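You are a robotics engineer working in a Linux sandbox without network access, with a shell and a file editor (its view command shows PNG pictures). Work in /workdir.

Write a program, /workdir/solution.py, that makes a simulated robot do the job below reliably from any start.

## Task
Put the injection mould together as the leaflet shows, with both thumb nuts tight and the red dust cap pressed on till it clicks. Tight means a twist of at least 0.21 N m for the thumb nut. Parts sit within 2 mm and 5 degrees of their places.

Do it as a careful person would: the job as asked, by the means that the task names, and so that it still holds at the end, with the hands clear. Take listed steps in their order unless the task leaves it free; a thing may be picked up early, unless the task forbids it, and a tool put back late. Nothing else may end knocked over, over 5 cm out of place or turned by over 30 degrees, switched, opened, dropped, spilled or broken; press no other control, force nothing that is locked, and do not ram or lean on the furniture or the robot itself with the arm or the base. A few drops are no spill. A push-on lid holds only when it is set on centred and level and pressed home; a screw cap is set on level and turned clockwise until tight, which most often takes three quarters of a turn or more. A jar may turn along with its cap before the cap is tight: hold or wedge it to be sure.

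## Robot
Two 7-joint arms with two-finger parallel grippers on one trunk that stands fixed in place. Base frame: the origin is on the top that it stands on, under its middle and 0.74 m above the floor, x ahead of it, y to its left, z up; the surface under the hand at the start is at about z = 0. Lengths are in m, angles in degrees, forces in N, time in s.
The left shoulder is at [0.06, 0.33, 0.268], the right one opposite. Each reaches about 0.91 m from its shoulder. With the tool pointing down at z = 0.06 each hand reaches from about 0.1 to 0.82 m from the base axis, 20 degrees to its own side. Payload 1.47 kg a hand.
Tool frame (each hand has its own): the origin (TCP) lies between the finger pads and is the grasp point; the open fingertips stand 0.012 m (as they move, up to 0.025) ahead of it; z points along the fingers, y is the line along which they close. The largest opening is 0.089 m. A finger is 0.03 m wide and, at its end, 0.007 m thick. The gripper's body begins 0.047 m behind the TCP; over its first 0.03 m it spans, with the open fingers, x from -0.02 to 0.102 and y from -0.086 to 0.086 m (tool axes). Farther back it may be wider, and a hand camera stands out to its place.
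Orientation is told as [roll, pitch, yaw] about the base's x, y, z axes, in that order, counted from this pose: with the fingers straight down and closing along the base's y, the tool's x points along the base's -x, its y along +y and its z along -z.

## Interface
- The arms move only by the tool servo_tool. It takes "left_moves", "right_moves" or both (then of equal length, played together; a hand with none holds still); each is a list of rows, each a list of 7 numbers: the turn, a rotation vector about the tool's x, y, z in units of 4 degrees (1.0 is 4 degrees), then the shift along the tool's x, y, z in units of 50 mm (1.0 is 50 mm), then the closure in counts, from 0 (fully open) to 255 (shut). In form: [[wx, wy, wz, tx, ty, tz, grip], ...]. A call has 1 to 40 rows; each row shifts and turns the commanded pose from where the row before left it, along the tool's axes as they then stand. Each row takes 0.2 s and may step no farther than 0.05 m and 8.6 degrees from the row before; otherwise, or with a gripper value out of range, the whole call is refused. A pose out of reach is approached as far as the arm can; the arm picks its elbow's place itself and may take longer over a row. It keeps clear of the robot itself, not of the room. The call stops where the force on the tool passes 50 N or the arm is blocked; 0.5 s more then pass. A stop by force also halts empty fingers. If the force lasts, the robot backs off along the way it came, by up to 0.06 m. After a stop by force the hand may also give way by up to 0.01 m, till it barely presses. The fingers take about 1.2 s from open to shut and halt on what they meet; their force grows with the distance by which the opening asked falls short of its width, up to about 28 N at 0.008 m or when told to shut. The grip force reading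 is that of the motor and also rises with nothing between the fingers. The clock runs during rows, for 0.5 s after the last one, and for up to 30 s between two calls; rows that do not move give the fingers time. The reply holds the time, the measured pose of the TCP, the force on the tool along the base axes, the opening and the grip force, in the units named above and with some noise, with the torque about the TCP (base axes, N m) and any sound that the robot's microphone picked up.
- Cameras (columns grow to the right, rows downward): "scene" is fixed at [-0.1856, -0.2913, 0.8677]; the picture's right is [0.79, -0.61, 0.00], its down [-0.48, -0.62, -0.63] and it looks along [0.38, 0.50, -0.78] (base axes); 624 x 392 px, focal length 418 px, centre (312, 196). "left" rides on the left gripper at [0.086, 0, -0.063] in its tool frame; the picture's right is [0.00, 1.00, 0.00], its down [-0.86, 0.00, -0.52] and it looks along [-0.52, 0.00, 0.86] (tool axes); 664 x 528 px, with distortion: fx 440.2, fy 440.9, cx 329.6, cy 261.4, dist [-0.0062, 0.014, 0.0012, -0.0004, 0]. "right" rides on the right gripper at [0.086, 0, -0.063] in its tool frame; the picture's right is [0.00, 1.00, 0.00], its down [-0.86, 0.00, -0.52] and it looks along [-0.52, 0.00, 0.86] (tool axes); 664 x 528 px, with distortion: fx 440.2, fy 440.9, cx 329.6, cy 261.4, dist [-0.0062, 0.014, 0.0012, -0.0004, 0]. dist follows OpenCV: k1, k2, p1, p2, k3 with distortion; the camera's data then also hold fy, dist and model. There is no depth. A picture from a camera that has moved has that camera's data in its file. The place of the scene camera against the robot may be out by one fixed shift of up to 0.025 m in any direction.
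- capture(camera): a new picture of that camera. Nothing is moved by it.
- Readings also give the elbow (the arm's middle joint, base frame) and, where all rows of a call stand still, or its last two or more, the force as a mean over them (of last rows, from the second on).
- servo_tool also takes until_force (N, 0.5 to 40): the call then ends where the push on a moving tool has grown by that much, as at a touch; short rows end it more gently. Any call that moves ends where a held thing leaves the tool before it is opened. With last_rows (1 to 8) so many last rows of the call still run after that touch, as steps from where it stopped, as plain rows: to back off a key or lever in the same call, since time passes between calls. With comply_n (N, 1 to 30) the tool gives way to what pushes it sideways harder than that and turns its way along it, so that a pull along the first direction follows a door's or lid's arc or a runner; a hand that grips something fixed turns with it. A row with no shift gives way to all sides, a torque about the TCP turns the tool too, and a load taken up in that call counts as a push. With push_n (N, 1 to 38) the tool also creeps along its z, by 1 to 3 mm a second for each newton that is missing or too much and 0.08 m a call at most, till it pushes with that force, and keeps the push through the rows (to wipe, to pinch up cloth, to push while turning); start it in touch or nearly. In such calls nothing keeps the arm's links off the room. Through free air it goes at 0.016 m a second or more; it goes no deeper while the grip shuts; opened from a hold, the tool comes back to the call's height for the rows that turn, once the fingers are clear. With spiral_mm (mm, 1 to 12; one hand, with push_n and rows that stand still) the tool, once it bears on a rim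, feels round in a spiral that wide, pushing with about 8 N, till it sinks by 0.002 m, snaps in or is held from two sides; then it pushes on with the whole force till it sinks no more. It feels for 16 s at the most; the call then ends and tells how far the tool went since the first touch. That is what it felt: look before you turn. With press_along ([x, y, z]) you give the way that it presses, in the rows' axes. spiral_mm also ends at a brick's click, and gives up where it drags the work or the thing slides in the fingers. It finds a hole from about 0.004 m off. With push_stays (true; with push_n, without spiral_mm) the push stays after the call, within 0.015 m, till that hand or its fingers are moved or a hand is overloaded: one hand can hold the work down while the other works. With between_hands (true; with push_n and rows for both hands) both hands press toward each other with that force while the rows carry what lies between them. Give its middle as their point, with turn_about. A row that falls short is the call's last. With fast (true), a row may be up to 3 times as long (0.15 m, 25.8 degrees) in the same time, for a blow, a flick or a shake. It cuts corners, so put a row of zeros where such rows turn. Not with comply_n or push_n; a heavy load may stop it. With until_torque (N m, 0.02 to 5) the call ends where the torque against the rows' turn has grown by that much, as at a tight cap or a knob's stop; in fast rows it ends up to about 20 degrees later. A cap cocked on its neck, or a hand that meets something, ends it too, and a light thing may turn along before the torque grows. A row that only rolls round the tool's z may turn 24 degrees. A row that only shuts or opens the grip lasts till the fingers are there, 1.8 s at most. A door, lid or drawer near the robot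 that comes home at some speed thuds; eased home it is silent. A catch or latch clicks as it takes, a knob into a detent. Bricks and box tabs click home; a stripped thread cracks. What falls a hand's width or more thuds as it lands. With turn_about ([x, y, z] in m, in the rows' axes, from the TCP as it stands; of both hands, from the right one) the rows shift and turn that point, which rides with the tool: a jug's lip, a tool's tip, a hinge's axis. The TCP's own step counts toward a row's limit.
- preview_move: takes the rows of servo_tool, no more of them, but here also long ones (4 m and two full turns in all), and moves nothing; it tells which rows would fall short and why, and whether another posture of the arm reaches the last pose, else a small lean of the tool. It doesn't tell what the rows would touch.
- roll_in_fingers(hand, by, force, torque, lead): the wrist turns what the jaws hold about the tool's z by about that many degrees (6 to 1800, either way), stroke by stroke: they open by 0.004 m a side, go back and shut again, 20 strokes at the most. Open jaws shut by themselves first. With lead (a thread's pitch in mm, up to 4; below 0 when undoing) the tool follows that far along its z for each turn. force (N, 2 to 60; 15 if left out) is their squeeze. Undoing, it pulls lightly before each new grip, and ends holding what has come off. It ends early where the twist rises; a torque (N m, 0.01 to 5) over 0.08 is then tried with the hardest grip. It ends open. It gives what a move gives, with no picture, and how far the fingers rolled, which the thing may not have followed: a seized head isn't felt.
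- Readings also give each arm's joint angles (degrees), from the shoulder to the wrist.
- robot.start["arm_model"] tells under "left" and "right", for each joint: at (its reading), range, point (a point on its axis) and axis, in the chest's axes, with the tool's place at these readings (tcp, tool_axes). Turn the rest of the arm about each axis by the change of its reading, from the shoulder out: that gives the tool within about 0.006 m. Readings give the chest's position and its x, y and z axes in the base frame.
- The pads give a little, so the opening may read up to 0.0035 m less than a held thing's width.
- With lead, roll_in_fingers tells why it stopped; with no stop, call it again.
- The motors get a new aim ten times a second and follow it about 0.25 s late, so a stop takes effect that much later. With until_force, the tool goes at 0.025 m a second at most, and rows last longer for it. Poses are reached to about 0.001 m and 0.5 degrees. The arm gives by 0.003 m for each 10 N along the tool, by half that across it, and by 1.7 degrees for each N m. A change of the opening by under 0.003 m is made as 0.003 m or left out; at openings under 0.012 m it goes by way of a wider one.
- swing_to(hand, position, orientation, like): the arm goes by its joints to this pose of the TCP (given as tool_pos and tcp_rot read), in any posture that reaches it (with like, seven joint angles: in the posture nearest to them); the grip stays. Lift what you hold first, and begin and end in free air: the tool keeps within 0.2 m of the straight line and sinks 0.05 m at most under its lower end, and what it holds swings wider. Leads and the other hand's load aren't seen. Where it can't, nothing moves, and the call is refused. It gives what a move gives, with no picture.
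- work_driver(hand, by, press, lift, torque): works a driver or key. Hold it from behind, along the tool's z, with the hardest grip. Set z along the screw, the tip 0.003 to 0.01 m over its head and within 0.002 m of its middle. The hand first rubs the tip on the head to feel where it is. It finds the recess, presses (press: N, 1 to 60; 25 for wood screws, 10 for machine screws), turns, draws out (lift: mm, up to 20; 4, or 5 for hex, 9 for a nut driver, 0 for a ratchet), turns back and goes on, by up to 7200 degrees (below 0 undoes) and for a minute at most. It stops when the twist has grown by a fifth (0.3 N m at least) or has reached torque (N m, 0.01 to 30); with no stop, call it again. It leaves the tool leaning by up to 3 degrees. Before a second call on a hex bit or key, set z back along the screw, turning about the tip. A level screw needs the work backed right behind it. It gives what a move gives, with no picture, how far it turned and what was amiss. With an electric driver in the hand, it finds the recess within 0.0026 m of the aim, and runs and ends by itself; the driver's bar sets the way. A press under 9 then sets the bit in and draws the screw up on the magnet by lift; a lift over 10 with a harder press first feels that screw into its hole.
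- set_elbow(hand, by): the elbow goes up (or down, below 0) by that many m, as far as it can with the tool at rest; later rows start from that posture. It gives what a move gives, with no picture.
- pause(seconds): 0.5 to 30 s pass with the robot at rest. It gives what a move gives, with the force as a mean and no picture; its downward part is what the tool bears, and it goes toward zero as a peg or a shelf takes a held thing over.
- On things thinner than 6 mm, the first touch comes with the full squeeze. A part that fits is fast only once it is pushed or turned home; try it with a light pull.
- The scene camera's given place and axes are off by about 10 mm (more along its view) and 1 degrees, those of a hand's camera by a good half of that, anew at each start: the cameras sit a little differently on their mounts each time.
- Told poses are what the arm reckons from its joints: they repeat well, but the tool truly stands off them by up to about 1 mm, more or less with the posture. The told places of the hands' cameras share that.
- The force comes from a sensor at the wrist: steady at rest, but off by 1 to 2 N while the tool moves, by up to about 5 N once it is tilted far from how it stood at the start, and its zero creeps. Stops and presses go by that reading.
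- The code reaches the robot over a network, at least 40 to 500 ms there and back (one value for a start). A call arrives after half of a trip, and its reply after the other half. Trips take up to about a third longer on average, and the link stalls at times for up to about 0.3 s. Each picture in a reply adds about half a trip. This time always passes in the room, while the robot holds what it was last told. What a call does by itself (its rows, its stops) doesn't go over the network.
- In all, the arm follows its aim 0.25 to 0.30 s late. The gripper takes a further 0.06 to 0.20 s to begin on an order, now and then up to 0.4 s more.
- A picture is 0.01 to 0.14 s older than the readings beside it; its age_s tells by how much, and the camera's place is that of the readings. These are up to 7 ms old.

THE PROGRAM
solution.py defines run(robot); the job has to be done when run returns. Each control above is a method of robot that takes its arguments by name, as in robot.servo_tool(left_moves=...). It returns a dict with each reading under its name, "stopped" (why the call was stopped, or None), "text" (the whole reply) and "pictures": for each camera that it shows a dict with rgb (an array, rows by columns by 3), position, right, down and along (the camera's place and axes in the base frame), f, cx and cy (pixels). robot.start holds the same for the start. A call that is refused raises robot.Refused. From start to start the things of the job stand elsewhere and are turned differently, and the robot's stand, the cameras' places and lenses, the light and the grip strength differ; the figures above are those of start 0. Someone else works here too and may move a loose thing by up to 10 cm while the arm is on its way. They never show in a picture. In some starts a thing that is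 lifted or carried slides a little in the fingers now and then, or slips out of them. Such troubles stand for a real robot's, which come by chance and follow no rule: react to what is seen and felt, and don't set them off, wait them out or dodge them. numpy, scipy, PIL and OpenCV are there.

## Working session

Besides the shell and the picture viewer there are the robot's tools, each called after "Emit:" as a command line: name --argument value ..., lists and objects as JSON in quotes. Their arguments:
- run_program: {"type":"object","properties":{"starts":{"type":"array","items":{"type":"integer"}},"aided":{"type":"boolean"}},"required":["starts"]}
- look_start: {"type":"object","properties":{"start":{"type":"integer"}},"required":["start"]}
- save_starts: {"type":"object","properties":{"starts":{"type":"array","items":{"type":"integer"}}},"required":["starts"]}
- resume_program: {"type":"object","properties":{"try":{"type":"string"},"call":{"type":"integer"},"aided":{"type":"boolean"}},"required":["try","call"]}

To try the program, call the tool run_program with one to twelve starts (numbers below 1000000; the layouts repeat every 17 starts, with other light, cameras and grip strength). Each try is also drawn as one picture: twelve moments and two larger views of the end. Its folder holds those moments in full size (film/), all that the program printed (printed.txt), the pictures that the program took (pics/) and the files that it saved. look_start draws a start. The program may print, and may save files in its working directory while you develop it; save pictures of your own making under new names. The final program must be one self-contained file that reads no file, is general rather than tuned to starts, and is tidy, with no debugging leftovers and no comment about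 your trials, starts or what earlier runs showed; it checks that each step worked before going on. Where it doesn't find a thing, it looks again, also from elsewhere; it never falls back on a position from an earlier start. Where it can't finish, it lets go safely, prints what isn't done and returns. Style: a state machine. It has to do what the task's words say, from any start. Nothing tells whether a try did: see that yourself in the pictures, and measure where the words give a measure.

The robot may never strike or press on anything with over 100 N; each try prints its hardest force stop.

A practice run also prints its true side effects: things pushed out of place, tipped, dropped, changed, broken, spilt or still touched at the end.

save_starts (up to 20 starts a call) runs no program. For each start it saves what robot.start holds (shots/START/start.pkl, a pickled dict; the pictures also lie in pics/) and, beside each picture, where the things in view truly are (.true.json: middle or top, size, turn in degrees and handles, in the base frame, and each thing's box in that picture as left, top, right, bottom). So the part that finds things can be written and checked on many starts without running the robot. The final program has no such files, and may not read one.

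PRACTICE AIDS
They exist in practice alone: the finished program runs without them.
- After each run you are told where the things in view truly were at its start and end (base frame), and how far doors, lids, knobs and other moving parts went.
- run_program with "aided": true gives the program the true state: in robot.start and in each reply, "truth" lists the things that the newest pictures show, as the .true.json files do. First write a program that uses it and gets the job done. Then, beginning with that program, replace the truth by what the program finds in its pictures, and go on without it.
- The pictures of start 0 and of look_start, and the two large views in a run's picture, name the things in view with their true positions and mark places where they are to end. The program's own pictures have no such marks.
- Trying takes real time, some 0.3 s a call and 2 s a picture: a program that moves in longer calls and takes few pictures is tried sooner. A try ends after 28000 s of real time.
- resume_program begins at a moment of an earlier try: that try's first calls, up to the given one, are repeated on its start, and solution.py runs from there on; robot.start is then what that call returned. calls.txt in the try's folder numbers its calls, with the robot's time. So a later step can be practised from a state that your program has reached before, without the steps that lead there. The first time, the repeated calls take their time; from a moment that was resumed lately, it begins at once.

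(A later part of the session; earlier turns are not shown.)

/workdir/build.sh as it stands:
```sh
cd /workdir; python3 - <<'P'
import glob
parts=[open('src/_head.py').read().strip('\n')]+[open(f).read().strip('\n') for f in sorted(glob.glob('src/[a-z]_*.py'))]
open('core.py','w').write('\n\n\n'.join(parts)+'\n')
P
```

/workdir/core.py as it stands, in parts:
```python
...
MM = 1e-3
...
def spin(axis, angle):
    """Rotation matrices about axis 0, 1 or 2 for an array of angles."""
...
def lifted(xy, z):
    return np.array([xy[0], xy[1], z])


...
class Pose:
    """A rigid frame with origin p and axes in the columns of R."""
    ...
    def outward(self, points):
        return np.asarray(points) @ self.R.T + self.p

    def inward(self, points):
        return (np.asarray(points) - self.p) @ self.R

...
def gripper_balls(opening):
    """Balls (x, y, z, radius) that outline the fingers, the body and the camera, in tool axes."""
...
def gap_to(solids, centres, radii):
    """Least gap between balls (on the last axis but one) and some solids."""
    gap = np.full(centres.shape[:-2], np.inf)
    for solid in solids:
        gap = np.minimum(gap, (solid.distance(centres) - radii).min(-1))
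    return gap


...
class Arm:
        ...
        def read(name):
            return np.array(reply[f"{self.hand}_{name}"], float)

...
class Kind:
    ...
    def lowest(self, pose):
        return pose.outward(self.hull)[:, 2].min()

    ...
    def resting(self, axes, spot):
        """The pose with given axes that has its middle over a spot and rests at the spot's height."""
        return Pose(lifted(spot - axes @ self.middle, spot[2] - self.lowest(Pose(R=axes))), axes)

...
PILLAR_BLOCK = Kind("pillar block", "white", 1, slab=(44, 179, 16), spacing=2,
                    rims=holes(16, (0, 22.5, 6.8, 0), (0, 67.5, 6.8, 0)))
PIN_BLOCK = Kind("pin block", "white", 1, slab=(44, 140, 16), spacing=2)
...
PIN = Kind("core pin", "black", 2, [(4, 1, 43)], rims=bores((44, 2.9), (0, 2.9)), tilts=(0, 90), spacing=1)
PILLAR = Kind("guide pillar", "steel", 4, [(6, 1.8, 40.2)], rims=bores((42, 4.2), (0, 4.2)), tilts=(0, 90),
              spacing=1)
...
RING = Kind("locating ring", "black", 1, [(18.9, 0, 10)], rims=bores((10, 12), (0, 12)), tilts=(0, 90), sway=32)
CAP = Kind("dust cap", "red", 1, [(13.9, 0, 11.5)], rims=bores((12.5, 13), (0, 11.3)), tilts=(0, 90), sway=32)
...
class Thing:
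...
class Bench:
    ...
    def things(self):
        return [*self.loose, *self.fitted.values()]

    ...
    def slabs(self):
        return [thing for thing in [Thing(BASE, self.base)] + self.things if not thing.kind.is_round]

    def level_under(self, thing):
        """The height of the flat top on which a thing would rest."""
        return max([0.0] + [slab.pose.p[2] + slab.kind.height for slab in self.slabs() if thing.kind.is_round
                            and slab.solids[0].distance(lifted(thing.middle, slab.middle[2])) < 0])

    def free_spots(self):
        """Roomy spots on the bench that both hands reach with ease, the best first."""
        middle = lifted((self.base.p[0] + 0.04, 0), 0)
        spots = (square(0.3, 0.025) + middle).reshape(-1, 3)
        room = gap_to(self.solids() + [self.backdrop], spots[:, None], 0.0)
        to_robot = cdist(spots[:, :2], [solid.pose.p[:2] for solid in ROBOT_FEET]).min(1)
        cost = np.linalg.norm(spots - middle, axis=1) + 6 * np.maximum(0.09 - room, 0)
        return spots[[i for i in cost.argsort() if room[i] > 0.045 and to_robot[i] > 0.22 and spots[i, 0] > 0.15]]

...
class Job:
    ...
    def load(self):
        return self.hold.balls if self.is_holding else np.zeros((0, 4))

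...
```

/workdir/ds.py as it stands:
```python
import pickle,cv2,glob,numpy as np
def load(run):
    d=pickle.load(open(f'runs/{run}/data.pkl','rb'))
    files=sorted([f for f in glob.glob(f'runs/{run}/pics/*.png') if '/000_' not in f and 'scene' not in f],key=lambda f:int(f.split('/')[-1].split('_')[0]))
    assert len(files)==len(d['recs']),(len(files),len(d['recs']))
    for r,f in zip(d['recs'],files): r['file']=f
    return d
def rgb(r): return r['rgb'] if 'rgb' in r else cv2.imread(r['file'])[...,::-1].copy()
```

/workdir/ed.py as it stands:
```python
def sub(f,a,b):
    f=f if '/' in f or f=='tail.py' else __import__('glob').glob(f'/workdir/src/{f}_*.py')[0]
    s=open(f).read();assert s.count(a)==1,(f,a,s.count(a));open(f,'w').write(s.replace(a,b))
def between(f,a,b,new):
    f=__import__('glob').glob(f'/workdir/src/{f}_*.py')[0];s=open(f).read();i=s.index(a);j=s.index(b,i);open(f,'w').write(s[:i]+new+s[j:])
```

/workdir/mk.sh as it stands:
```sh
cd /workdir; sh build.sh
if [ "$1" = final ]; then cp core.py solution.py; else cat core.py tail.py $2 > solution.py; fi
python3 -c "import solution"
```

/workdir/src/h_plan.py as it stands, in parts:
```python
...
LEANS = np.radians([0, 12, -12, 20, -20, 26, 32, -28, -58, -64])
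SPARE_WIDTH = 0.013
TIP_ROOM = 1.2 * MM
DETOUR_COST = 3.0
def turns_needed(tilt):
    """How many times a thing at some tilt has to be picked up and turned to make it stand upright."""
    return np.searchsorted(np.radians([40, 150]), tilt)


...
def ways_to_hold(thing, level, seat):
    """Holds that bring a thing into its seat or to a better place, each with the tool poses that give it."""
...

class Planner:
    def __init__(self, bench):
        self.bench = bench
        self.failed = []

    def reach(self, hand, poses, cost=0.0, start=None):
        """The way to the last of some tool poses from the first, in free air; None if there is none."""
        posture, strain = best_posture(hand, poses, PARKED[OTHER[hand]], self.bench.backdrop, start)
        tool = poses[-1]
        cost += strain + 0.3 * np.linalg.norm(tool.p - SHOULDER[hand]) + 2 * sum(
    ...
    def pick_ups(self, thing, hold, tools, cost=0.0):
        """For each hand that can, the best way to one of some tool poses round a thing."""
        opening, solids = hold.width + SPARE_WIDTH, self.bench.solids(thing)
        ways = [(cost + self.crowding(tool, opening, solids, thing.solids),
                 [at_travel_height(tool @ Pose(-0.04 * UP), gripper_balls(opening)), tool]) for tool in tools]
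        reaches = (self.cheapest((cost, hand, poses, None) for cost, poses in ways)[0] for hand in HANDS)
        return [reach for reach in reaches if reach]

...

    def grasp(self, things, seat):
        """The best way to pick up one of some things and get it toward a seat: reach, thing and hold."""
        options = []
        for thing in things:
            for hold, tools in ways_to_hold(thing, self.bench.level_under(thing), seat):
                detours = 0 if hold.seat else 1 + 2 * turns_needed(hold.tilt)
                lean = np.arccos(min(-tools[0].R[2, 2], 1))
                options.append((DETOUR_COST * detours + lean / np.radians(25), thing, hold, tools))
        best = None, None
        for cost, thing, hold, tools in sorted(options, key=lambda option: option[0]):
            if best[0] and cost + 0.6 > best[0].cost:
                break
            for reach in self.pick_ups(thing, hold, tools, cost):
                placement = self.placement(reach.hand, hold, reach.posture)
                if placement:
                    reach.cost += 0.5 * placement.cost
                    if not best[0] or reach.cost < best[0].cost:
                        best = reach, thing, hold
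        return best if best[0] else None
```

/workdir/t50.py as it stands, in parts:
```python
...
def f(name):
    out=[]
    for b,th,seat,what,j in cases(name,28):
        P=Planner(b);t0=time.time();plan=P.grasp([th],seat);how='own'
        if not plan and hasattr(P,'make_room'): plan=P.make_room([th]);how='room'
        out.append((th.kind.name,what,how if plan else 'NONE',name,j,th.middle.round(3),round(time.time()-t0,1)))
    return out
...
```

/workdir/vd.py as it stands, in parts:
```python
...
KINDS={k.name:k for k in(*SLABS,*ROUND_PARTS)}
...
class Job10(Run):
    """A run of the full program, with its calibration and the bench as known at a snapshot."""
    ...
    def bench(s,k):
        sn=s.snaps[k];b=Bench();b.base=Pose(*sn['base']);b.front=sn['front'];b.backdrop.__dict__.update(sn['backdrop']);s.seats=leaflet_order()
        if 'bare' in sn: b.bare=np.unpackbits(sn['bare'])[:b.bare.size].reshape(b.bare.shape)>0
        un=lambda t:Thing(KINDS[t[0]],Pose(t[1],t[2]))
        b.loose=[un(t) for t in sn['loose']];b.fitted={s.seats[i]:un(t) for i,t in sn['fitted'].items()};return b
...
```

```bash
cd /workdir && cat vd.py ed.py mkres.py && python3 -c "
import pickle
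from collections import Counter
res=pickle.load(open('tmp/t50.pkl','rb'))
print(Counter((r[0],r[1]) for r in res if r[2]=='NONE').most_common())
print(Counter((r[0],r[1]) for r in res if r[2]!='NONE').most_common())
"
```

```text
from core import *
from ds import load,rgb
import os,pickle,time,sys
np.set_printoptions(suppress=True,precision=2,linewidth=190)
RUNS=['007_start1','007_start2','009_start4','009_start5']+[f'009_start{i}' for i in range(7,17)]
KINDS={k.name:k for k in(*SLABS,*ROUND_PARTS)}
class FakeArm:
    def __init__(s,h): s.hand=h;s.mount=CAMERA_MOUNT
class Run:
    def __init__(s,name,cal=True):
        s.name=name;d=load(name);s.recs=d['recs'];s.base=d['base'];s.arms={h:FakeArm(h) for h in('left','right')}
        for h,a in s.arms.items():
            f=f'tmp/cal_{name}_{h}.pkl'
            if cal and os.path.exists(f): s.arms[h].__dict__.update(pickle.load(open(f,'rb')))
    def view(s,i):
        r=s.recs[i];a=s.arms[r['hand']];a.pose=Pose(r['p'],r['R']);a.opening=r['opening']
        v=View(a,dict(r,rgb=rgb(r)));v.rec=r;v.i=i;return v
    def idx(s,tag,hand=None): return [i for i,r in enumerate(s.recs) if r['tag'].startswith(tag) and hand in(None,r['hand'])]
    def views(s,tag,hand=None): return [s.view(i) for i in s.idx(tag,hand)]
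def tpose(t): return Pose(lifted(t['centre'],t['foot_top_z'][0]),spin(2,np.radians(t['yaw']+90)))
def target(v):
    name=v.rec['tag'].split(' ',1)[1];ts=[t for t in v.rec['truth'] if t['name']==name]
    if not ts: return name,None,None
    t=min(ts,key=lambda t:np.hypot(*(np.array(t['centre'])-v.tool.p)[:2]))
    return name,t,tpose(t)
def draw(v,items,crop=None,sc=2,others=()):
    im=cv2.resize(v.rgb[...,::-1],None,fx=sc,fy=sc,interpolation=cv2.INTER_CUBIC);allp=[]
    for sh,pose in items:
        P,T=sh.outline(pose,v.camera.p,others);P=pose.outward(P);px=v.project(P);ok=v.sees(P,px);allp.append(px)
        for p,o in zip(px,ok): cv2.circle(im,tuple(int(c) for c in np.clip((p+.5)*sc-.5,-1e4,1e4)*8),6,(0,255,0) if o else (0,0,255),-1,cv2.LINE_AA,3)
    if crop:
        c=(allp[0].mean(0)+.5)*sc;im=cv2.getRectSubPix(im,(crop,crop),(float(int(c[0]))+.5,float(int(c[1]))+.5))
    return im[::-1,::-1].copy()
def tile(ims,cols,out='tmp/m.png'):
    ims=list(ims)
    while len(ims)%cols: ims.append(ims[0]*0)
    cv2.imwrite(out,np.vstack([np.hstack(ims[i:i+cols]) for i in range(0,len(ims),cols)]))
def par(f,items):
    import multiprocessing as mp
    cv2.setNumThreads(1)
    with mp.get_context('fork').Pool(2) as p: return p.map(f,items,1)
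class Job10(Run):
    """A run of the full program, with its calibration and the bench as known at a snapshot."""
    def __init__(s,name):
        super().__init__(name,False);s.snaps=pickle.load(open(f'runs/{name}/data.pkl','rb'))['snaps']
        for h,a in s.snaps[-1]['arms'].items():
            s.arms[h].mount=Pose(*a['mount']);s.arms[h].bench_tone=a['bench_tone'];s.arms[h].base=a['base'] and Pose(*a['base'])
    def bench(s,k):
        sn=s.snaps[k];b=Bench();b.base=Pose(*sn['base']);b.front=sn['front'];b.backdrop.__dict__.update(sn['backdrop']);s.seats=leaflet_order()
        if 'bare' in sn: b.bare=np.unpackbits(sn['bare'])[:b.bare.size].reshape(b.bare.shape)>0
        un=lambda t:Thing(KINDS[t[0]],Pose(t[1],t[2]))
        b.loose=[un(t) for t in sn['loose']];b.fitted={s.seats[i]:un(t) for i,t in sn['fitted'].items()};return b
    def snap_at(s,rec): return max(k for k,sn in enumerate(s.snaps) if sn['rec']<=rec)
R10=[f'010_start{i}' for i in (0,1,4,7,8,9,10,11,13,14,15,16)]
R11=[f'011_start{i}' for i in (2,3,5,6,12,1,9,15)]
def crop(v,c,n=70,sc=3,txt=None):
    p=v.project(np.array(c));im=cv2.getRectSubPix(v.rgb,(n,n),(float(p[0]),float(p[1])))[::-1,::-1,::-1]
    im=cv2.resize(im,None,fx=sc,fy=sc,interpolation=cv2.INTER_CUBIC);cv2.putText(im,txt or str(v.i),(3,12),0,0.4,(0,255,255));return im
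def drops(name):
    r=Job10(name)
    for i,rec in enumerate(r.recs):
        if 'dropped' in rec:
            b=r.bench(r.snap_at(i));b.loose=[Thing(KINDS[t[0]],Pose(t[1],t[2])) for t in rec['loose']]
            ids=range(i,i+rec['n']);t=rec['dropped']
            late=[u for j in ids for u in r.recs[j]['truth'] if u['name']==t['name'] and np.linalg.norm(np.subtract(u['centre'],t['centre']))<0.03 and all(np.linalg.norm(u['centre']-o.middle)>0.008 for o in b.loose)]
            yield r,b,late[-1],[j for j in ids if r.recs[j]['tag'].startswith('drop')],[j for j in ids if r.recs[j]['tag'].startswith('hover')],np.linalg.norm(np.subtract(late[-1]['centre'],t['centre']))
def sub(f,a,b):
    f=f if '/' in f or f=='tail.py' else __import__('glob').glob(f'/workdir/src/{f}_*.py')[0]
    s=open(f).read();assert s.count(a)==1,(f,a,s.count(a));open(f,'w').write(s.replace(a,b))
def between(f,a,b,new):
    f=__import__('glob').glob(f'/workdir/src/{f}_*.py')[0];s=open(f).read();i=s.index(a);j=s.index(b,i);open(f,'w').write(s[:i]+new+s[j:])
import sys,pickle,base64,subprocess
run,call=sys.argv[1],int(sys.argv[2])
sn=[s for s in pickle.load(open(f'runs/{run}/data.pkl','rb'))['snaps'] if s['call']<=call and s['state']=='CHOOSE'][-1]
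print('resume at call',sn['call'])
extra=open(sys.argv[3]).read() if len(sys.argv)>3 else '\nExp = DevJob\n'
open('tmp/res.py','w').write(extra+f'''
import base64
class Resumed(Exp):
    def __init__(s, robot):
        super().__init__(robot); sn = pickle.loads(base64.b64decode({base64.b64encode(pickle.dumps(sn))!r})); b = s.bench; robot.n = sn['call']
        for h, a in sn['arms'].items():
            m = s.arms[h]; m.mount = Pose(*a['mount']); m.base = Pose(*a['base']); m.bench_tone = a['bench_tone']; m.counts = a['counts']
        b.base = Pose(*sn['base']); b.front = sn['front']; b.bare = np.unpackbits(sn['bare'])[:b.bare.size].reshape(b.bare.shape) > 0; b.backdrop.__dict__.update(sn['backdrop']); un = lambda t: Thing(KINDS[t[0]], Pose(t[1], t[2]))
        b.loose = [un(t) for t in sn['loose']]; b.fitted = {{s.seats[i]: un(t) for i, t in sn['fitted'].items()}}; s.arm = s.arms[sn['hand']]
        s.begun = set(s.seats[:(sn['seat'] or 0) + 1])
        if hasattr(s, 'resumed'): s.resumed()
_run2 = run
def run(robot): _run2(robot, Resumed)
''')
subprocess.run('sh mk.sh dev tmp/res.py',shell=True)
[(('guide pillar', 'foot'), 9), (('core pin', 'foot'), 7), (('core insert', 'base'), 5), (('thumb nut', 'backdrop'), 5), (('guide pillar', 'backdrop'), 5), (('guide pillar', 'base'), 4), (('core pin', 'backdrop'), 3), (('thumb nut', 'pin block'), 3), (('core pin', 'base'), 3), (('thumb nut', 'base'), 3), (('thumb nut', 'pillar block'), 3), (('core insert', 'pillar block'), 3), (('core insert', 'foot'), 3), (('core insert', 'guide pillar'), 2), (('sprue bush', 'foot'), 2), (('thumb nut', 'foot'), 2), (('core insert', 'backdrop'), 2), (('dust cap', 'base'), 2), (('core insert', 'pin block'), 2), (('core pin', 'pillar block'), 2), (('thumb nut', 'dust cap'), 2), (('core insert', 'cavity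 plate'), 2), (('sprue bush', 'base'), 2), (('dust cap', 'foot'), 2), (('guide pillar', 'pillar block'), 2), (('sprue bush', 'backdrop'), 1), (('guide pillar', 'pin block'), 1), (('guide pillar', 'cavity plate'), 1), (('thumb nut', 'thumb nut'), 1), (('locating ring', 'foot'), 1)]
[(('thumb nut', 'base'), 14), (('dust cap', 'base'), 12), (('thumb nut', 'pin block'), 10), (('dust cap', 'pin block'), 10), (('guide pillar', 'pillar block'), 10), (('core pin', 'guide pillar'), 10), (('dust cap', 'pillar block'), 9), (('guide pillar', 'pin block'), 9), (('thumb nut', 'backdrop'), 9), (('locating ring', 'base'), 8), (('dust cap', 'backdrop'), 8), (('guide pillar', 'cavity plate'), 7), (('thumb nut', 'pillar block'), 7), (('guide pillar', 'base'), 7), (('sprue bush', 'base'), 7), (('core insert', 'pillar block'), 6), (('core pin', 'pin block'), 6), (('guide pillar', 'guide pillar'), 6), (('locating ring', 'pillar block'), 6), (('core insert', 'cavity plate'), 6), (('guide pillar', 'dust cap'), 5), (('core insert', 'guide pillar'), 5), (('core pin', 'cavity plate'), 5), (('locating ring', 'backdrop'), 5), (('sprue bush', 'pin block'), 5), (('dust cap', 'foot'), 5), (('guide pillar', 'locating ring'), 5), (('core pin', 'base'), 4), (('thumb nut', 'sprue bush'), 4), (('thumb nut', 'foot'), 4), (('core pin', 'thumb nut'), 4), (('core pin', 'dust cap'), 4), (('core insert', 'base'), 4), (('sprue bush', 'dust cap'), 3), (('sprue bush', 'pillar block'), 3), (('core insert', 'foot'), 3), (('core insert', 'backdrop'), 3), (('guide pillar', 'sprue bush'), 3), (('thumb nut', 'locating ring'), 3), (('core insert', 'sprue bush'), 3), (('core pin', 'locating ring'), 2), (('guide pillar', 'backdrop'), 2), (('locating ring', 'foot'), 2), (('core pin', 'pillar block'), 2), (('core insert', 'pin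 block'), 2), (('core insert', 'thumb nut'), 2), (('core pin', 'foot'), 2), (('locating ring', 'pin block'), 2), (('core insert', 'dust cap'), 2), (('guide pillar', 'thumb nut'), 2), (('thumb nut', 'dust cap'), 1), (('core insert', 'core insert'), 1), (('sprue bush', 'locating ring'), 1), (('core pin', 'sprue bush'), 1), (('thumb nut', 'thumb nut'), 1), (('core pin', 'backdrop'), 1)]
```

```bash
cd /workdir && cat src/a_kin.py; tail -12 runs/016_start31/log.txt; tail -12 runs/016_start33/log.txt; tail -12 runs/016_start35/log.txt
```

```text
# --------------------------------------------------------------------------
# Geometry helpers
# --------------------------------------------------------------------------
MM = 1e-3
UP = np.array([0.0, 0.0, 1.0])
DOWNWARD = np.diag([-1.0, 1.0, -1.0])
HEADINGS = np.radians(range(0, 360, 15))


def spin(axis, angle):
    """Rotation matrices about axis 0, 1 or 2 for an array of angles."""
    angle = np.asarray(angle, float)
    out = np.zeros(angle.shape + (3, 3))
    i, j = (axis + 1) % 3, (axis + 2) % 3
    out[..., axis, axis] = 1.0
    out[..., i, i] = out[..., j, j] = np.cos(angle)
    out[..., j, i] = np.sin(angle)
    out[..., i, j] = -out[..., j, i]
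    return out


def unit(v):
    return v / np.maximum(np.linalg.norm(v, axis=-1, keepdims=True), 1e-12)


def wrap(angle, period=2 * np.pi):
    return (angle + period / 2) % period - period / 2


def lifted(xy, z):
    return np.array([xy[0], xy[1], z])


def square(reach, step):
    """Level shifts on a square grid."""
    line = np.arange(-round(reach / step), round(reach / step) + 1) * step
    return np.stack(np.meshgrid(line, line, [0.0], indexing="ij"), -1)[:, :, 0]


class Pose:
    """A rigid frame with origin p and axes in the columns of R."""

    def __init__(self, p=(0.0, 0.0, 0.0), R=np.eye(3)):
        self.p, self.R = np.array(p, float), np.array(R, float)

    def __matmul__(self, other):
        return Pose(self.p + self.R @ other.p, self.R @ other.R)

    def inverse(self):
        return Pose(-self.R.T @ self.p, self.R.T)

    def outward(self, points):
        return np.asarray(points) @ self.R.T + self.p

    def inward(self, points):
        return (np.asarray(points) - self.p) @ self.R

    def shifted(self, shift):
        return Pose(self.p + shift, self.R)

    def raised(self, height):
        return self.shifted(UP * height)

    def nudged(self, six):
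        """Shifted and turned by a six-vector given in the frame's own axes."""
        return self @ Pose(six[:3], Rotation.from_rotvec(six[3:6]).as_matrix())

    @property
    def heading(self):
        """The direction of the x axis, or of the z axis' lean for a frame that has been tipped about y."""
        return np.arctan2(-self.R[0, 1], self.R[1, 1])

    @property
    def tilt(self):
        return np.arccos(np.clip(self.R[2, 2], -1, 1))


def tool_axes(heading, lean=0.0):
    """Tool pointing down, its camera toward heading, its body leaning that way by lean."""
    return spin(2, heading) @ spin(1, lean) @ np.diag([1.0, -1.0, -1.0])


# --------------------------------------------------------------------------
# The arms: kinematics and a ball model of the robot
# --------------------------------------------------------------------------
SHOULDER = {"left": np.array([0.06, 0.33, 0.268]), "right": np.array([0.06, -0.33, 0.268])}
JOINT_SIGN = {"left": np.array([-1, 1, -1, 1, -1, 1, -1]), "right": np.ones(7)}
JOINT_LOW = np.radians([-175, -116, -175, -3, -175, -95, -175])
JOINT_HIGH = np.radians([175, 118, 175, 181, 175, 178, 175])
JOINT_AXIS = (2, 1, 2, 1, 2, 1, 2)
UPPER_ARM = np.array([0.0525, 0.0, 0.293])
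FOREARM = np.array([-0.0775, 0.0, 0.3425])
WRIST_TO_TCP = np.array([-0.076, 0.0, 0.247])
OTHER = {"left": "right", "right": "left"}

# Balls (x, y, z, radius) in the frame that follows each joint; the last frame is the tool's.
LINK_BALLS = [np.array(balls) * MM for balls in (
    [(0, 10, -50, 48), (0, 10, 0, 50), (0, 50, 0, 48)],
    [(0, 95, 0, 46), (0, 90, 50, 44), (0, 65, 100, 46), (0, 0, 110, 50), (0, 0, 160, 48)],
    [(10, 0, 215, 48), (52, 5, 285, 46), (52, -30, 293, 46)],
    [(0, -80, 0, 42), (-40, -70, 30, 40), (-77, -35, 55, 42), (-77, 0, 70, 42), (-77, 0, 120, 40),
     (-77, 0, 165, 40)],
    [(0, 0, -140, 40), (0, -45, -100, 30), (0, -72, -50, 26), (0, -65, 0, 38)],
    [(0, -10, 0, 40), (-38, 0, 0, 40), (-76, 0, -25, 42), (-76, 0, 10, 42), (-76, 0, 45, 42)],
    [(0, 0, -160, 42), (0, 16, -120, 40), (0, -16, -120, 40), (0, 22, -80, 36), (0, -22, -80, 36),
     (0, 35, -45, 26), (0, -35, -45, 26), (0, 15, -5, 22), (0, -15, -5, 22),
     (94, 0, -78, 24), (60, 0, -105, 12), (-45, 0, -110, 14)],
)]
LINK_OF_BALL = np.concatenate([[i] * len(balls) for i, balls in enumerate(LINK_BALLS)])
BALL_RADIUS = np.concatenate(LINK_BALLS)[:, 3]
MAY_TOUCH = np.argwhere(LINK_OF_BALL[None] - LINK_OF_BALL[:, None] >= 3)
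TRUNK_BALLS = np.array(
    [(60, side * 330, z, 48) for side in (-1, 1) for z in (25, 60, 95, 130, 165)]
    + [(0, 0, 25, 52), (25, 0, 85, 32), (-20, 0, 85, 32), (-65, 0, 85, 32)]
    + [(-0.2 * z, 0, 100 + z, 30) for z in range(0, 700, 50)]) * MM


def link_frames(hand, q):
    """Origins and axes of the frames after each joint, for postures q of shape (n, 7)."""
    p = np.tile(SHOULDER[hand], (len(q), 1))
    R = np.tile(np.eye(3), (len(q), 1, 1))
    frames = []
    for joint, step in enumerate((None, None, None, UPPER_ARM, FOREARM, None, WRIST_TO_TCP)):
        if step is not None:
            p = p + R @ step
        R = R @ spin(JOINT_AXIS[joint], q[:, joint] + (np.pi if joint == 6 else 0.0))
        frames.append((p, R))
    return frames


def arm_balls(hand, q):
    mirror = (1, JOINT_SIGN[hand][0], 1)
    return np.concatenate([p[:, None] + (balls[:, :3] * mirror) @ R.transpose(0, 2, 1)
                           for (p, R), balls in zip(link_frames(hand, q), LINK_BALLS)], axis=1)


def postures(hand, pose, step=np.radians(4)):
    """All postures within the joint ranges that reach a pose, sampled along the last joint."""
    inward = pose.inward(SHOULDER[hand])
    q7 = wrap(np.arctan2(-inward[1], inward[0]) + np.pi + np.arange(0, 2 * np.pi, step))
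    R6 = pose.R @ spin(2, -q7 - np.pi)
    reach = pose.p - R6 @ WRIST_TO_TCP - SHOULDER[hand]
    upper, fore = np.linalg.norm(UPPER_ARM), np.linalg.norm(FOREARM)
    bend = ((reach ** 2).sum(1) - upper ** 2 - fore ** 2) / (2 * upper * fore)
    q4 = (np.arccos(np.clip(bend, -1, 1)) + np.arcsin(UPPER_ARM[0] / upper)
          - np.arcsin(FOREARM[0] / fore))
    R34 = spin(1, q4)
    local, roll, line, pivot = unit(UPPER_ARM + R34 @ FOREARM), R34[..., 2], unit(reach), R6[..., 1]
    across = unit(np.cross(pivot, line))
    along = np.cross(across, pivot)
    share = (local * roll).sum(1) / np.maximum((along * line).sum(1), 1e-9)
    valid = (np.abs(bend) < 0.985) & (np.abs(share) < 1)

    def basis(first, second):
        third = unit(np.cross(first, second))
        return np.stack([first, np.cross(third, first), third], -1)

    found = []
    for side in (1, -1):
        axis = share[:, None] * along + side * np.sqrt(np.maximum(1 - share ** 2, 0))[:, None] * across
        R3 = basis(line, axis) @ basis(local, roll).transpose(0, 2, 1)
        R56 = (R3 @ R34).transpose(0, 2, 1) @ R6
        q5, q6 = np.arctan2(-R56[:, 0, 1], R56[:, 1, 1]), np.arctan2(-R56[:, 2, 0], R56[:, 2, 2])
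        for flip in (1, -1):
            q1 = np.arctan2(flip * R3[:, 1, 2], flip * R3[:, 0, 2])
            q2 = flip * np.arccos(np.clip(R3[:, 2, 2], -1, 1))
            q3 = np.arctan2(flip * R3[:, 2, 1], -flip * R3[:, 2, 0])
            found.append(np.stack([q1, q2, q3, q4, q5, q6, q7], 1)[valid])
    q = np.concatenate(found)
    return q[joint_room(q) > np.radians(3)]


def joint_room(q):
    return np.minimum(q - JOINT_LOW, JOINT_HIGH - q).min(-1)


def robot_clearance(hand, q, other_q):
    """Least gap between an arm in postures q and itself, the trunk and the other arm."""
    balls = arm_balls(hand, q)
    i, j = MAY_TOUCH.T
    own = np.linalg.norm(balls[:, i] - balls[:, j], axis=2) - BALL_RADIUS[i] - BALL_RADIUS[j]
    centres = np.concatenate([TRUNK_BALLS[:, :3], arm_balls(OTHER[hand], other_q[None])[0]])
    radii = np.concatenate([TRUNK_BALLS[:, 3], BALL_RADIUS])
    moving = LINK_OF_BALL >= 2
    gaps = cdist(balls[:, moving].reshape(-1, 3), centres) - radii
    gaps = gaps.min(1).reshape(len(q), -1) - BALL_RADIUS[moving]
    return np.minimum(own.min(1), gaps.min(1))
   held [-0.1  0.5 51.9] open 12.0 left hd 105 lean -0 c 0.96  | truth-est [-0.1  0.1 -0. ] tilt 0
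413 774s pic73 CARRY
   gauge guide pillar 1 [-0.1  0.2  0.2] 0.59
   held [ 0.1  0.4 51.7] open 12.0 left hd 90 lean 0 c 1.22  | truth-est [-0.5 -0.3 -0.1] tilt 0
426 792s pic74 INSERT
   call 427 servo_tool {'until_force': 8.0} stopped in row 13 (left hand): the force on the tool changed by as much as  tcp [-15.9  55.4  63.8] F [-0.4, 0.1, 1.5] []
428 798s pic74 VERIFY
   gauge guide pillar 1 [0.  0.  0.7] 0.71
    | truth-est [-0.3 -0.3  0. ] tilt 0
No guide pillar is within reach.
431 801s pic75 FINISH
Not done: guide pillar, cavity plate, thumb nut, thumb nut, sprue bush, locating ring, dust cap.
   held [-0.2 -0.5 58.7] open 8.0 left hd 15 lean -0 c 0.80  | truth-est [ 1.  -0.7 -0. ] tilt 1
238 435s pic48 CARRY
   gauge core pin 1 [ 0.2 -0.6  0. ] 0.63
   held [-0.1  0.1 58.7] open 8.0 left hd 15 lean -0 c 1.15  | truth-est [ 0.1 -0.4  0.2] tilt 1
250 450s pic49 INSERT
   call 251 servo_tool {'until_force': 8.0} stopped in row 18 (left hand): the force on the tool changed by as much as  tcp [ 0.  26.3 70.9] F [0.2, 0.7, 0.4] []
252 457s pic49 VERIFY
   gauge core pin 1 [ 0.  -0.2  0.4] 0.71
    | truth-est [0.3 0.  0. ] tilt 0
No core pin is within reach.
255 460s pic50 FINISH
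Not done: core pin, guide pillar, guide pillar, guide pillar, guide pillar, cavity plate, thumb nut, thumb nut, sprue bush, locating ring, dust cap.
283 560s pic54 SEARCH
   gauge core pin 4 [ 0.4 -0.6  3.9] 0.13
   new  gone [] missing ['core pin'] cpu 24
334 680s pic66 SEARCH
   gauge core pin 4 [-0.2  0.8 22.1] 0.02
   new  gone [] missing ['core pin'] cpu 17
383 796s pic78 SEARCH
   gauge core pin 4 [-1.   0.4 -1.2] 0.10
   new  gone [] missing ['core pin'] cpu 23
No core pin is to be found.
432 912s pic90 FINISH
Not done: core pin, guide pillar, guide pillar, guide pillar, guide pillar, cavity plate, thumb nut, thumb nut, sprue bush, locating ring, dust cap.
```

```bash
cd /workdir && ls runs | tr '\n' ' ' && cat > t51.py <<'E'
from vd import *
import glob
rows=[]
for d in sorted(glob.glob('runs/01[0-9]_*')):
    f=d+'/data.pkl'
    if not os.path.exists(f): continue
    recs=pickle.load(open(f,'rb'))['recs'];seen=[]
    for r in recs:
        if not r['tag'].startswith(('search','drop')): continue
        for t in r.get('truth') or []:
            if t['name'] in KINDS and KINDS[t['name']].is_round and t['tilt']>8:
                if not any(u['name']==t['name'] and np.linalg.norm(np.subtract(u['centre'],t['centre']))<0.04 and abs(u['tilt']-t['tilt'])<8 for u in seen): seen.append(t)
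    rows+=[(d[5:],t['name'],t['tilt'],round(t['centre'][2]*1e3),np.round(t['centre'][:2],2).tolist()) for t in seen]
odd=[r for r in rows if np.abs(np.degrees(KINDS[r[1]].tilts)-r[2]).min()>5 and not (KINDS[r[1]] in (PIN,PILLAR,RING,CAP) and r[2]>175)]
print(len(rows),len(odd))
for r in odd: print(r)
print(Counter((r[1],r[2]//5*5,r[3]) for r in rows if r not in odd).most_common())
E
python3 t51.py
```

```text
002_start0 003_start0 004_start6 005_start16 006_start6 007_start0 007_start1 007_start2 007_start3 008_start3 008_start5 008_start6 009_start10 009_start11 009_start12 009_start13 009_start14 009_start15 009_start16 009_start4 009_start5 009_start7 009_start8 009_start9 010_start0 010_start1 010_start10 010_start11 010_start13 010_start14 010_start15 010_start16 010_start4 010_start7 010_start8 010_start9 011_start1 011_start12 011_start15 011_start2 011_start3 011_start5 011_start6 011_start9 012_start14 013_start14 014_start0 014_start12 014_start14 014_start15 014_start2 014_start3 014_start5 014_start6 015_start17 015_start18 015_start19 015_start20 015_start21 015_start22 015_start23 015_start24 015_start25 015_start26 015_start27 015_start28 016_start19 016_start29 016_start30 016_start31 016_start32 016_start33 016_start34 016_start35 180 9
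('014_start12', 'sprue bush', 113, 17, [0.37, -0.24])
('014_start2', 'core insert', 109, 16, [0.23, 0.4])
('014_start2', 'core pin', 77, 8, [0.26, 0.09])
('016_start19', 'sprue bush', 10, 63, [0.28, 0.22])
('016_start19', 'dust cap', 23, 71, [0.28, 0.22])
('016_start29', 'thumb nut', 133, 15, [0.34, -0.18])
('016_start34', 'guide pillar', 10, 45, [0.3, 0.06])
('016_start34', 'locating ring', 14, 69, [0.28, 0.12])
('016_start35', 'core pin', 128, 39, [0.29, 0.07])
[(('guide pillar', 90, 6), 38), (('core pin', 90, 4), 24), (('sprue bush', 90, 11), 17), (('thumb nut', 180, 9), 15), (('thumb nut', 90, 13), 14), (('dust cap', 180, 6), 9), (('thumb nut', 50, 11), 8), (('guide pillar', 180, 21), 6), (('core pin', 180, 22), 5), (('core pin', 180, 34), 5), (('locating ring', 180, 5), 4), (('guide pillar', 180, 33), 4), (('core insert', 90, 17), 4), (('core insert', 110, 16), 3), (('core pin', 90, 34), 3), (('dust cap', 90, 14), 2), (('core insert', 90, 16), 2), (('dust cap', 180, 9), 1), (('guide pillar', 175, 33), 1), (('dust cap', 90, 17), 1), (('sprue bush', 180, 20), 1), (('core pin', 90, 20), 1), (('core pin', 90, 24), 1), (('core pin', 90, -736), 1), (('locating ring', 180, 55), 1)]
```

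```bash
cd /workdir && cp -r src old/src_before_free && python3 - <<'E'
from ed import *
sub('h','''class Planner:
''','''def ways_to_free(thing, level, seat):
    """Poorer holds for a thing in a tight place: higher up, or such that the jaws straighten and centre it."""
    kind, pose = thing.kind, thing.pose
    is_lying = abs(pose.R[2, 2]) < 0.95
    turns = [spin(2, pose.heading + skew) @ spin(1, np.pi / 2) for skew in SKEWS] if is_lying else []
    for axes, height in product([pose.R, *turns], (0.0, 0.4 * kind.height, 0.7 * kind.height)):
        straightened = kind.resting(axes, lifted(thing.middle, kind.lowest(pose)))
        for hold, tools in ways_to_hold(Thing(kind, straightened), level + height, None):
            balls = gripper_balls(hold.width + SPARE_WIDTH)
            tools = [tool @ Pose((0, off, 0)) for tool in tools for off in (-4.5 * MM, 0, 4.5 * MM)]
            yield hold, [tool for tool in tools if gap_to(thing.solids, tool.outward(balls[:, :3]), balls[:, 3]) > MM]


class Planner:
''')
sub('h','''SPARE_WIDTH = 0.013
''','''SKEWS = np.radians([0, 12, -12, 24, -24])
SPARE_WIDTH = 0.013
''')
sub('h','''    def grasp(self, things, seat):
''','''    def grasp(self, things, seat, ways=ways_to_hold):
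''')
sub('h','''in ways_to_hold(thing, self.bench.level_under(thing), seat):
                detours = 0 if hold.seat else 1 + 2 * turns_needed(hold.tilt)
                lean = np.arccos(min(-tools[0].R[2, 2], 1))
                options.append((DETOUR_COST * detours + lean / np.radians(25), thing, hold, tools))
''','''in ways(thing, self.bench.level_under(thing), seat):
                if not tools: continue
                detours = 0 if hold.seat else 1 + 2 * turns_needed(hold.tilt)
                lean = np.arccos(min(-tools[0].R[2, 2], 1))
                options.append((DETOUR_COST * detours + lean / np.radians(25), thing, hold, tools))
''')
open('src/h_plan.py','a').write('''
    def neighbours(self, things):
        """The other loose parts that lie close beside some things."""
        points = np.concatenate([thing.pose.outward(thing.kind.hull) for thing in things])
        return [other for other in self.bench.loose if other not in things
                and other.kind not in (PIN_BLOCK, PILLAR_BLOCK) and gap_to(other.solids, points, 0.0) < 0.02]
''')
s=open('t50.py').read()
s=s.replace("        if not plan and hasattr(P,'make_room'): plan=P.make_room([th]);how='room'\n","        if not plan: plan=P.grasp([th],None,ways_to_free);how='free'\n        if not plan: plan=P.grasp(P.neighbours([th]),None);how='room'\n")
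open('t50.py','w').write(s)
E
sh build.sh; time python3 t50.py
```

```text
@backdrop {'own': 28, 'NONE': 7, 'free': 9}
@base {'own': 56, 'free': 18, 'NONE': 1}
@cavity plate {'own': 18, 'free': 3}
@core insert {'own': 1}
@dust cap {'own': 15, 'free': 2}
@foot {'NONE': 20, 'own': 16, 'free': 6}
@guide pillar {'free': 2, 'own': 21}
@locating ring {'own': 11}
@pillar block {'own': 43, 'free': 10}
@pin block {'own': 44, 'free': 5, 'NONE': 1}
@sprue bush {'own': 11}
@thumb nut {'own': 9, 'free': 1}
all {'own': 273, 'NONE': 29, 'free': 56}
core insert {'own': 37, 'free': 18, 'NONE': 1}
core pin {'own': 41, 'NONE': 7, 'free': 8}
dust cap {'own': 44, 'free': 2, 'NONE': 2}
guide pillar {'NONE': 14, 'own': 56, 'free': 8}
locating ring {'own': 23, 'NONE': 1}
sprue bush {'own': 19, 'NONE': 3, 'free': 2}
thumb nut {'own': 53, 'free': 18, 'NONE': 1}
cpu [ 0.6  3.2 10.6]
[(('guide pillar', 'foot'), 8), (('core pin', 'foot'), 5), (('guide pillar', 'backdrop'), 4), (('core pin', 'backdrop'), 2), (('sprue bush', 'foot'), 2), (('dust cap', 'foot'), 2), (('sprue bush', 'backdrop'), 1), (('thumb nut', 'foot'), 1), (('guide pillar', 'pin block'), 1), (('core insert', 'foot'), 1), (('locating ring', 'foot'), 1), (('guide pillar', 'base'), 1)]
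real	4m5.730s
user	8m4.057s
sys	0m0.178s
```

```bash
cd /workdir && cat > t52.py <<'E'
from vd import *
for name in ('016_start31','016_start33'):
    r=Job10(name);k=len(r.snaps)-1;b=r.bench(k);seat=r.seats[r.snaps[k]['seat']];P=Planner(b)
    ths=[t for t in b.loose if t.kind is seat.kind];print(name,[(t.middle*1e3,np.degrees(t.pose.tilt),np.degrees(t.pose.heading)) for t in ths],b.base.p)
    print([(t.kind.name,t.middle*1e3,np.degrees(t.pose.heading).round()) for t in b.slabs()])
    for how,plan in (('own',P.grasp(ths,seat)),('free',P.grasp(ths,None,ways_to_free)),('room',P.grasp(P.neighbours(ths),None))):
        if plan:
            re,th,h=plan;R=re.tool.R
            print(how,th.kind.name,re.hand,'hd',np.degrees(np.arctan2(R[0,1],-R[1,1])),'lean',np.degrees(np.arctan2(-R[2,0],-R[2,2])),'cost',re.cost,'width',h.width,h.pose.p*1e3,re.tool.inward(th.middle)*1e3)
        else: print(how,None)
E
python3 t52.py
```

```text
016_start31 [(array([ 314.37, -268.2 ,    6.  ]), np.float64(90.0), np.float64(101.04729247342227))] [ 0.23 -0.23  0.  ]
[('mould base', array([ 230.24, -229.75,   15.  ]), np.float64(-0.0)), ('cavity plate', array([ 349.87, -294.08,   10.  ]), np.float64(177.0)), ('pillar block', array([210.07,  55.17,   8.  ]), np.float64(-0.0)), ('pin block', array([  77.47, -480.78,    8.  ]), np.float64(150.0))]
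own None
free guide pillar left hd -0.9527075265777306 lean -0.0 cost 10.77860074766839 width 0.042 [ 11.   -21.    19.65] [11.   -4.5  19.65]
room cavity plate right hd 86.95224535467575 lean -0.0 cost 4.3936856501519745 width 0.058 [11.   0.  23.2] [11.  -0.  13.2]
016_start33 [(array([334.71, -14.02,   4.  ]), np.float64(90.0), np.float64(85.40425933436902))] [ 0.28 -0.03  0.  ]
[('mould base', array([279.56, -30.05,  15.  ]), np.float64(-0.0)), ('cavity plate', array([372.38,  -8.7 ,  10.  ]), np.float64(10.0)), ('pillar block', array([260.14, 254.97,   8.  ]), np.float64(-0.0)), ('pin block', array([ 286.28, -291.39,    8.  ]), np.float64(3.0))]
own None
free None
room None
```

```bash
cd /workdir && sed -i "s/P.grasp(P.neighbours(ths),None))/P.grasp(P.neighbours(ths),None,ways_to_free))/" t52.py && time python3 t52.py
```

```text
016_start31 [(array([ 314.37, -268.2 ,    6.  ]), np.float64(90.0), np.float64(101.04729247342227))] [ 0.23 -0.23  0.  ]
[('mould base', array([ 230.24, -229.75,   15.  ]), np.float64(-0.0)), ('cavity plate', array([ 349.87, -294.08,   10.  ]), np.float64(177.0)), ('pillar block', array([210.07,  55.17,   8.  ]), np.float64(-0.0)), ('pin block', array([  77.47, -480.78,    8.  ]), np.float64(150.0))]
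own None
free guide pillar left hd -0.9527075265777306 lean -0.0 cost 10.77860074766839 width 0.042 [ 11.   -21.    19.65] [11.   -4.5  19.65]
room cavity plate right hd 86.95224535467575 lean -0.0 cost 3.4284973671534957 width 0.058 [11.   0.  31.2] [11.   4.5 21.2]
016_start33 [(array([334.71, -14.02,   4.  ]), np.float64(90.0), np.float64(85.40425933436902))] [ 0.28 -0.03  0.  ]
[('mould base', array([279.56, -30.05,  15.  ]), np.float64(-0.0)), ('cavity plate', array([372.38,  -8.7 ,  10.  ]), np.float64(10.0)), ('pillar block', array([260.14, 254.97,   8.  ]), np.float64(-0.0)), ('pin block', array([ 286.28, -291.39,    8.  ]), np.float64(3.0))]
own None
free None
room cavity plate left hd 100.00911308036187 lean -0.0 cost 3.4060637448572617 width 0.058 [ 0.   0.  37.2] [-0.   4.5 27.2]
real	0m10.190s
user	0m10.286s
sys	0m0.091s
```

```bash
cd /workdir && python3 - <<'E'
from ed import *
between('h','def ways_to_free','class Planner','''def ways_to_free(thing, level):
    """Poorer holds for a thing in a tight place, in which the jaws straighten and centre it as they shut."""
    kind, pose = thing.kind, thing.pose
    is_lying = abs(pose.R[2, 2]) < 0.95
    for axes in [pose.R] + [spin(2, pose.heading + skew) @ spin(1, np.pi / 2) for skew in SKEWS if is_lying]:
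        straightened = Thing(kind, kind.resting(axes, lifted(thing.middle, kind.lowest(pose))))
        for hold, tools in ways_to_hold(straightened, level, None):
            balls = gripper_balls(hold.width + SPARE_WIDTH)
            for off in (0, 4.5 * MM, -4.5 * MM):
                moved = [tool @ Pose((0, off, 0)) for tool in tools]
                if gap_to(thing.solids, moved[0].outward(balls[:, :3]), balls[:, 3]) > MM:
                    yield hold, moved


''')
s=open('src/h_plan.py').read();s=s[:s.index('    def grasp(self')]+'''    def best_way(self, ways):
        """The best reach, with its thing and hold, out of ways (thing, hold, tool poses) to pick something up."""
        options = []
        for thing, hold, tools in ways:
            detours = 0 if hold.seat else 1 + 2 * turns_needed(hold.tilt)
            lean = np.arccos(min(-tools[0].R[2, 2], 1))
            options.append((DETOUR_COST * detours + lean / np.radians(25), thing, hold, tools))
        best = None, None
        for cost, thing, hold, tools in sorted(options, key=lambda option: option[0]):
            if best[0] and cost + 0.6 > best[0].cost:
                break
            for reach in self.pick_ups(thing, hold, tools, cost):
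                placement = self.placement(reach.hand, hold, reach.posture)
                if placement:
                    reach.cost += 0.5 * placement.cost
                    if not best[0] or reach.cost < best[0].cost:
                        best = reach, thing, hold
        return best if best[0] else None

    def grasp(self, things, seat):
        """The best way to get one of some things toward a seat; failing that, to lift it or a neighbour
        out of a tight place, if need be by its upper half."""
        bench = self.bench
        plan = self.best_way((thing, *way) for thing in things
                             for way in ways_to_hold(thing, bench.level_under(thing), seat))
        for share, group in product(SHARES, (things, bench.neighbours(things))):
            plan = plan or self.best_way(
                (thing, *way) for thing in group
                for way in ways_to_free(thing, bench.level_under(thing) + share * thing.kind.height))
            if plan and not hasattr(plan[0],'how'): plan[0].how=(share,group is things)
        return plan
'''
s=s.replace("SPARE_WIDTH = 0.013\n","SHARES = (0.0, 0.45, 0.7)\nSPARE_WIDTH = 0.013\n")
s=s.replace("        for share, group in product(SHARES","        if plan: plan[0].how='own'\n        for share, group in product(SHARES")
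open('src/h_plan.py','w').write(s)
sub('g','''    def free_spots(self):
''','''    def neighbours(self, things):
        """The other loose parts that lie close beside some things."""
        return [other for other in self.loose
                if other not in things and other.kind not in (PILLAR_BLOCK, PIN_BLOCK)
                and any(gap_to(other.solids, thing.pose.outward(thing.kind.hull), 0.0) < 0.02 for thing in things)]

    def free_spots(self):
''')
s=open('t50.py').read()
s=s.replace("        if not plan: plan=P.grasp([th],None,ways_to_free);how='free'\n        if not plan: plan=P.grasp(P.neighbours([th]),None);how='room'\n","        if plan: how=plan[0].how\n")
open('t50.py','w').write(s)
E
sh build.sh; time python3 t50.py
```

```text
@backdrop {'own': 28, 'NONE': 7, (0.0, True): 5, (0.45, True): 4}
@base {'own': 56, (0.0, True): 17, (0.45, True): 1, 'NONE': 1}
@cavity plate {'own': 18, (0.0, True): 3}
@core insert {'own': 1}
@dust cap {'own': 15, (0.0, False): 1, (0.0, True): 1}
@foot {'NONE': 21, 'own': 16, (0.45, True): 2, (0.0, True): 3}
@guide pillar {(0.0, True): 2, 'own': 21}
@locating ring {'own': 11}
@pillar block {'own': 43, (0.0, True): 7, (0.45, True): 3}
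@pin block {'own': 44, (0.45, True): 2, (0.0, True): 3, 'NONE': 1}
@sprue bush {'own': 11}
@thumb nut {'own': 9, (0.0, False): 1}
all {'own': 273, 'NONE': 30, (0.0, True): 41, (0.45, True): 12, (0.0, False): 2}
core insert {'own': 37, (0.0, True): 16, 'NONE': 3}
core pin {'own': 41, 'NONE': 7, (0.0, True): 8}
dust cap {'own': 44, (0.0, True): 1, 'NONE': 2, (0.45, True): 1}
guide pillar {'NONE': 14, 'own': 56, (0.0, True): 8}
locating ring {'own': 23, (0.45, True): 1}
sprue bush {'own': 19, 'NONE': 3, (0.0, True): 2}
thumb nut {'own': 53, (0.45, True): 10, (0.0, True): 6, (0.0, False): 2, 'NONE': 1}
cpu [0.5 2.8 9.9]
[(('guide pillar', 'foot'), 8), (('core pin', 'foot'), 5), (('guide pillar', 'backdrop'), 4), (('core insert', 'foot'), 3), (('core pin', 'backdrop'), 2), (('sprue bush', 'foot'), 2), (('dust cap', 'foot'), 2), (('sprue bush', 'backdrop'), 1), (('thumb nut', 'foot'), 1), (('guide pillar', 'pin block'), 1), (('guide pillar', 'base'), 1)]
real	3m18.089s
user	6m31.923s
sys	0m0.138s
```

```bash
cd /workdir && python3 - <<'E'
from ed import *
sub('h',"            if plan and not hasattr(plan[0],'how'): plan[0].how=(share,group is things)\n","")
sub('h',"        if plan: plan[0].how='own'\n","")
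sub('h',"SHARES = (0.0, 0.45, 0.7)\n","")
sub('h',"product(SHARES,","product((0.0, 0.45),")
E
sh build.sh; tail -32 src/h_plan.py; python3 mkres.py 016_start33 255
```

```text
        return None

    def best_way(self, ways):
        """The best reach, with its thing and hold, out of ways (thing, hold, tool poses) to pick something up."""
        options = []
        for thing, hold, tools in ways:
            detours = 0 if hold.seat else 1 + 2 * turns_needed(hold.tilt)
            lean = np.arccos(min(-tools[0].R[2, 2], 1))
            options.append((DETOUR_COST * detours + lean / np.radians(25), thing, hold, tools))
        best = None, None
        for cost, thing, hold, tools in sorted(options, key=lambda option: option[0]):
            if best[0] and cost + 0.6 > best[0].cost:
                break
            for reach in self.pick_ups(thing, hold, tools, cost):
                placement = self.placement(reach.hand, hold, reach.posture)
                if placement:
                    reach.cost += 0.5 * placement.cost
                    if not best[0] or reach.cost < best[0].cost:
                        best = reach, thing, hold
        return best if best[0] else None

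    def grasp(self, things, seat):
        """The best way to get one of some things toward a seat; failing that, to lift it or a neighbour
        out of a tight place, if need be by its upper half."""
        bench = self.bench
        plan = self.best_way((thing, *way) for thing in things
                             for way in ways_to_hold(thing, bench.level_under(thing), seat))
        for share, group in product((0.0, 0.45), (things, bench.neighbours(things))):
            plan = plan or self.best_way(
                (thing, *way) for thing in group
                for way in ways_to_free(thing, bench.level_under(thing) + share * thing.kind.height))
        return plan
resume at call 255
```

Emit:
resume_program --try "016_start33" --call 255 --aided true

```text
start 33: the program ran to its end; ended at 1984 s after 685 calls; force stops 0; side effects: none; picture: runs/017_start33/film.png
truly, at the start (base frame, m): guide pillar middle [0.093, 0.233, 0.021], turned 16.0 degrees; guide pillar middle [0.304, 0.191, 0.021], turned -179.0 degrees; guide pillar middle [0.265, 0.123, 0.021], turned -146.0 degrees; guide pillar middle [0.456, 0.154, 0.021], turned 155.0 degrees; core insert middle [0.338, 0.311, 0.016], turned 97.0 degrees; core pin middle [0.284, -0.243, 0.027], turned -87.0 degrees; core insert middle [0.454, 0.224, 0.016], turned 144.0 degrees; core pin middle [0.286, -0.287, 0.027], turned -87.0 degrees; cavity plate middle [0.373, -0.008, 0.01], turned -80.0 degrees; sprue bush middle [0.433, -0.283, 0.02], turned -116.0 degrees; locating ring middle [0.176, -0.322, 0.005], turned -34.0 degrees; dust cap middle [0.471, -0.196, 0.006], turned 103.0 degrees; thumb nut middle [0.378, -0.156, 0.009], turned 41.0 degrees; thumb nut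 middle [0.204, -0.143, 0.009], turned -137.0 degrees; mould leaflet middle [0.609, -0.03, 0.133], turned -90.0 degrees; pillar block middle [0.26, 0.255, 0.008], turned -90.0 degrees
truly, at the end (base frame, m): guide pillar middle [0.093, 0.233, 0.021], turned 16.0 degrees; guide pillar middle [0.304, 0.191, 0.021], turned -179.0 degrees; guide pillar middle [0.265, 0.123, 0.021], turned -146.0 degrees; guide pillar middle [0.456, 0.154, 0.021], turned 155.0 degrees; core insert middle [0.28, -0.057, 0.028], turned 45.0 degrees; core pin middle [0.341, 0.0, 0.004], turned -2.0 degrees; core insert middle [0.28, -0.003, 0.028], turned 149.0 degrees; core pin middle [0.28, -0.003, 0.034], turned -87.0 degrees; cavity plate middle [0.42, -0.05, 0.01], turned -61.0 degrees; sprue bush middle [0.433, -0.283, 0.02], turned -116.0 degrees; locating ring middle [0.176, -0.322, 0.005], turned -34.0 degrees; dust cap middle [0.471, -0.196, 0.006], turned 103.0 degrees; thumb nut middle [0.378, -0.156, 0.009], turned 41.0 degrees; thumb nut middle [0.204, -0.143, 0.009], turned -137.0 degrees
Not done: core pin, guide pillar, guide pillar, guide pillar, guide pillar, cavity plate, thumb nut, thumb nut, sprue bush, locating ring, dust cap. setbacks 25
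```

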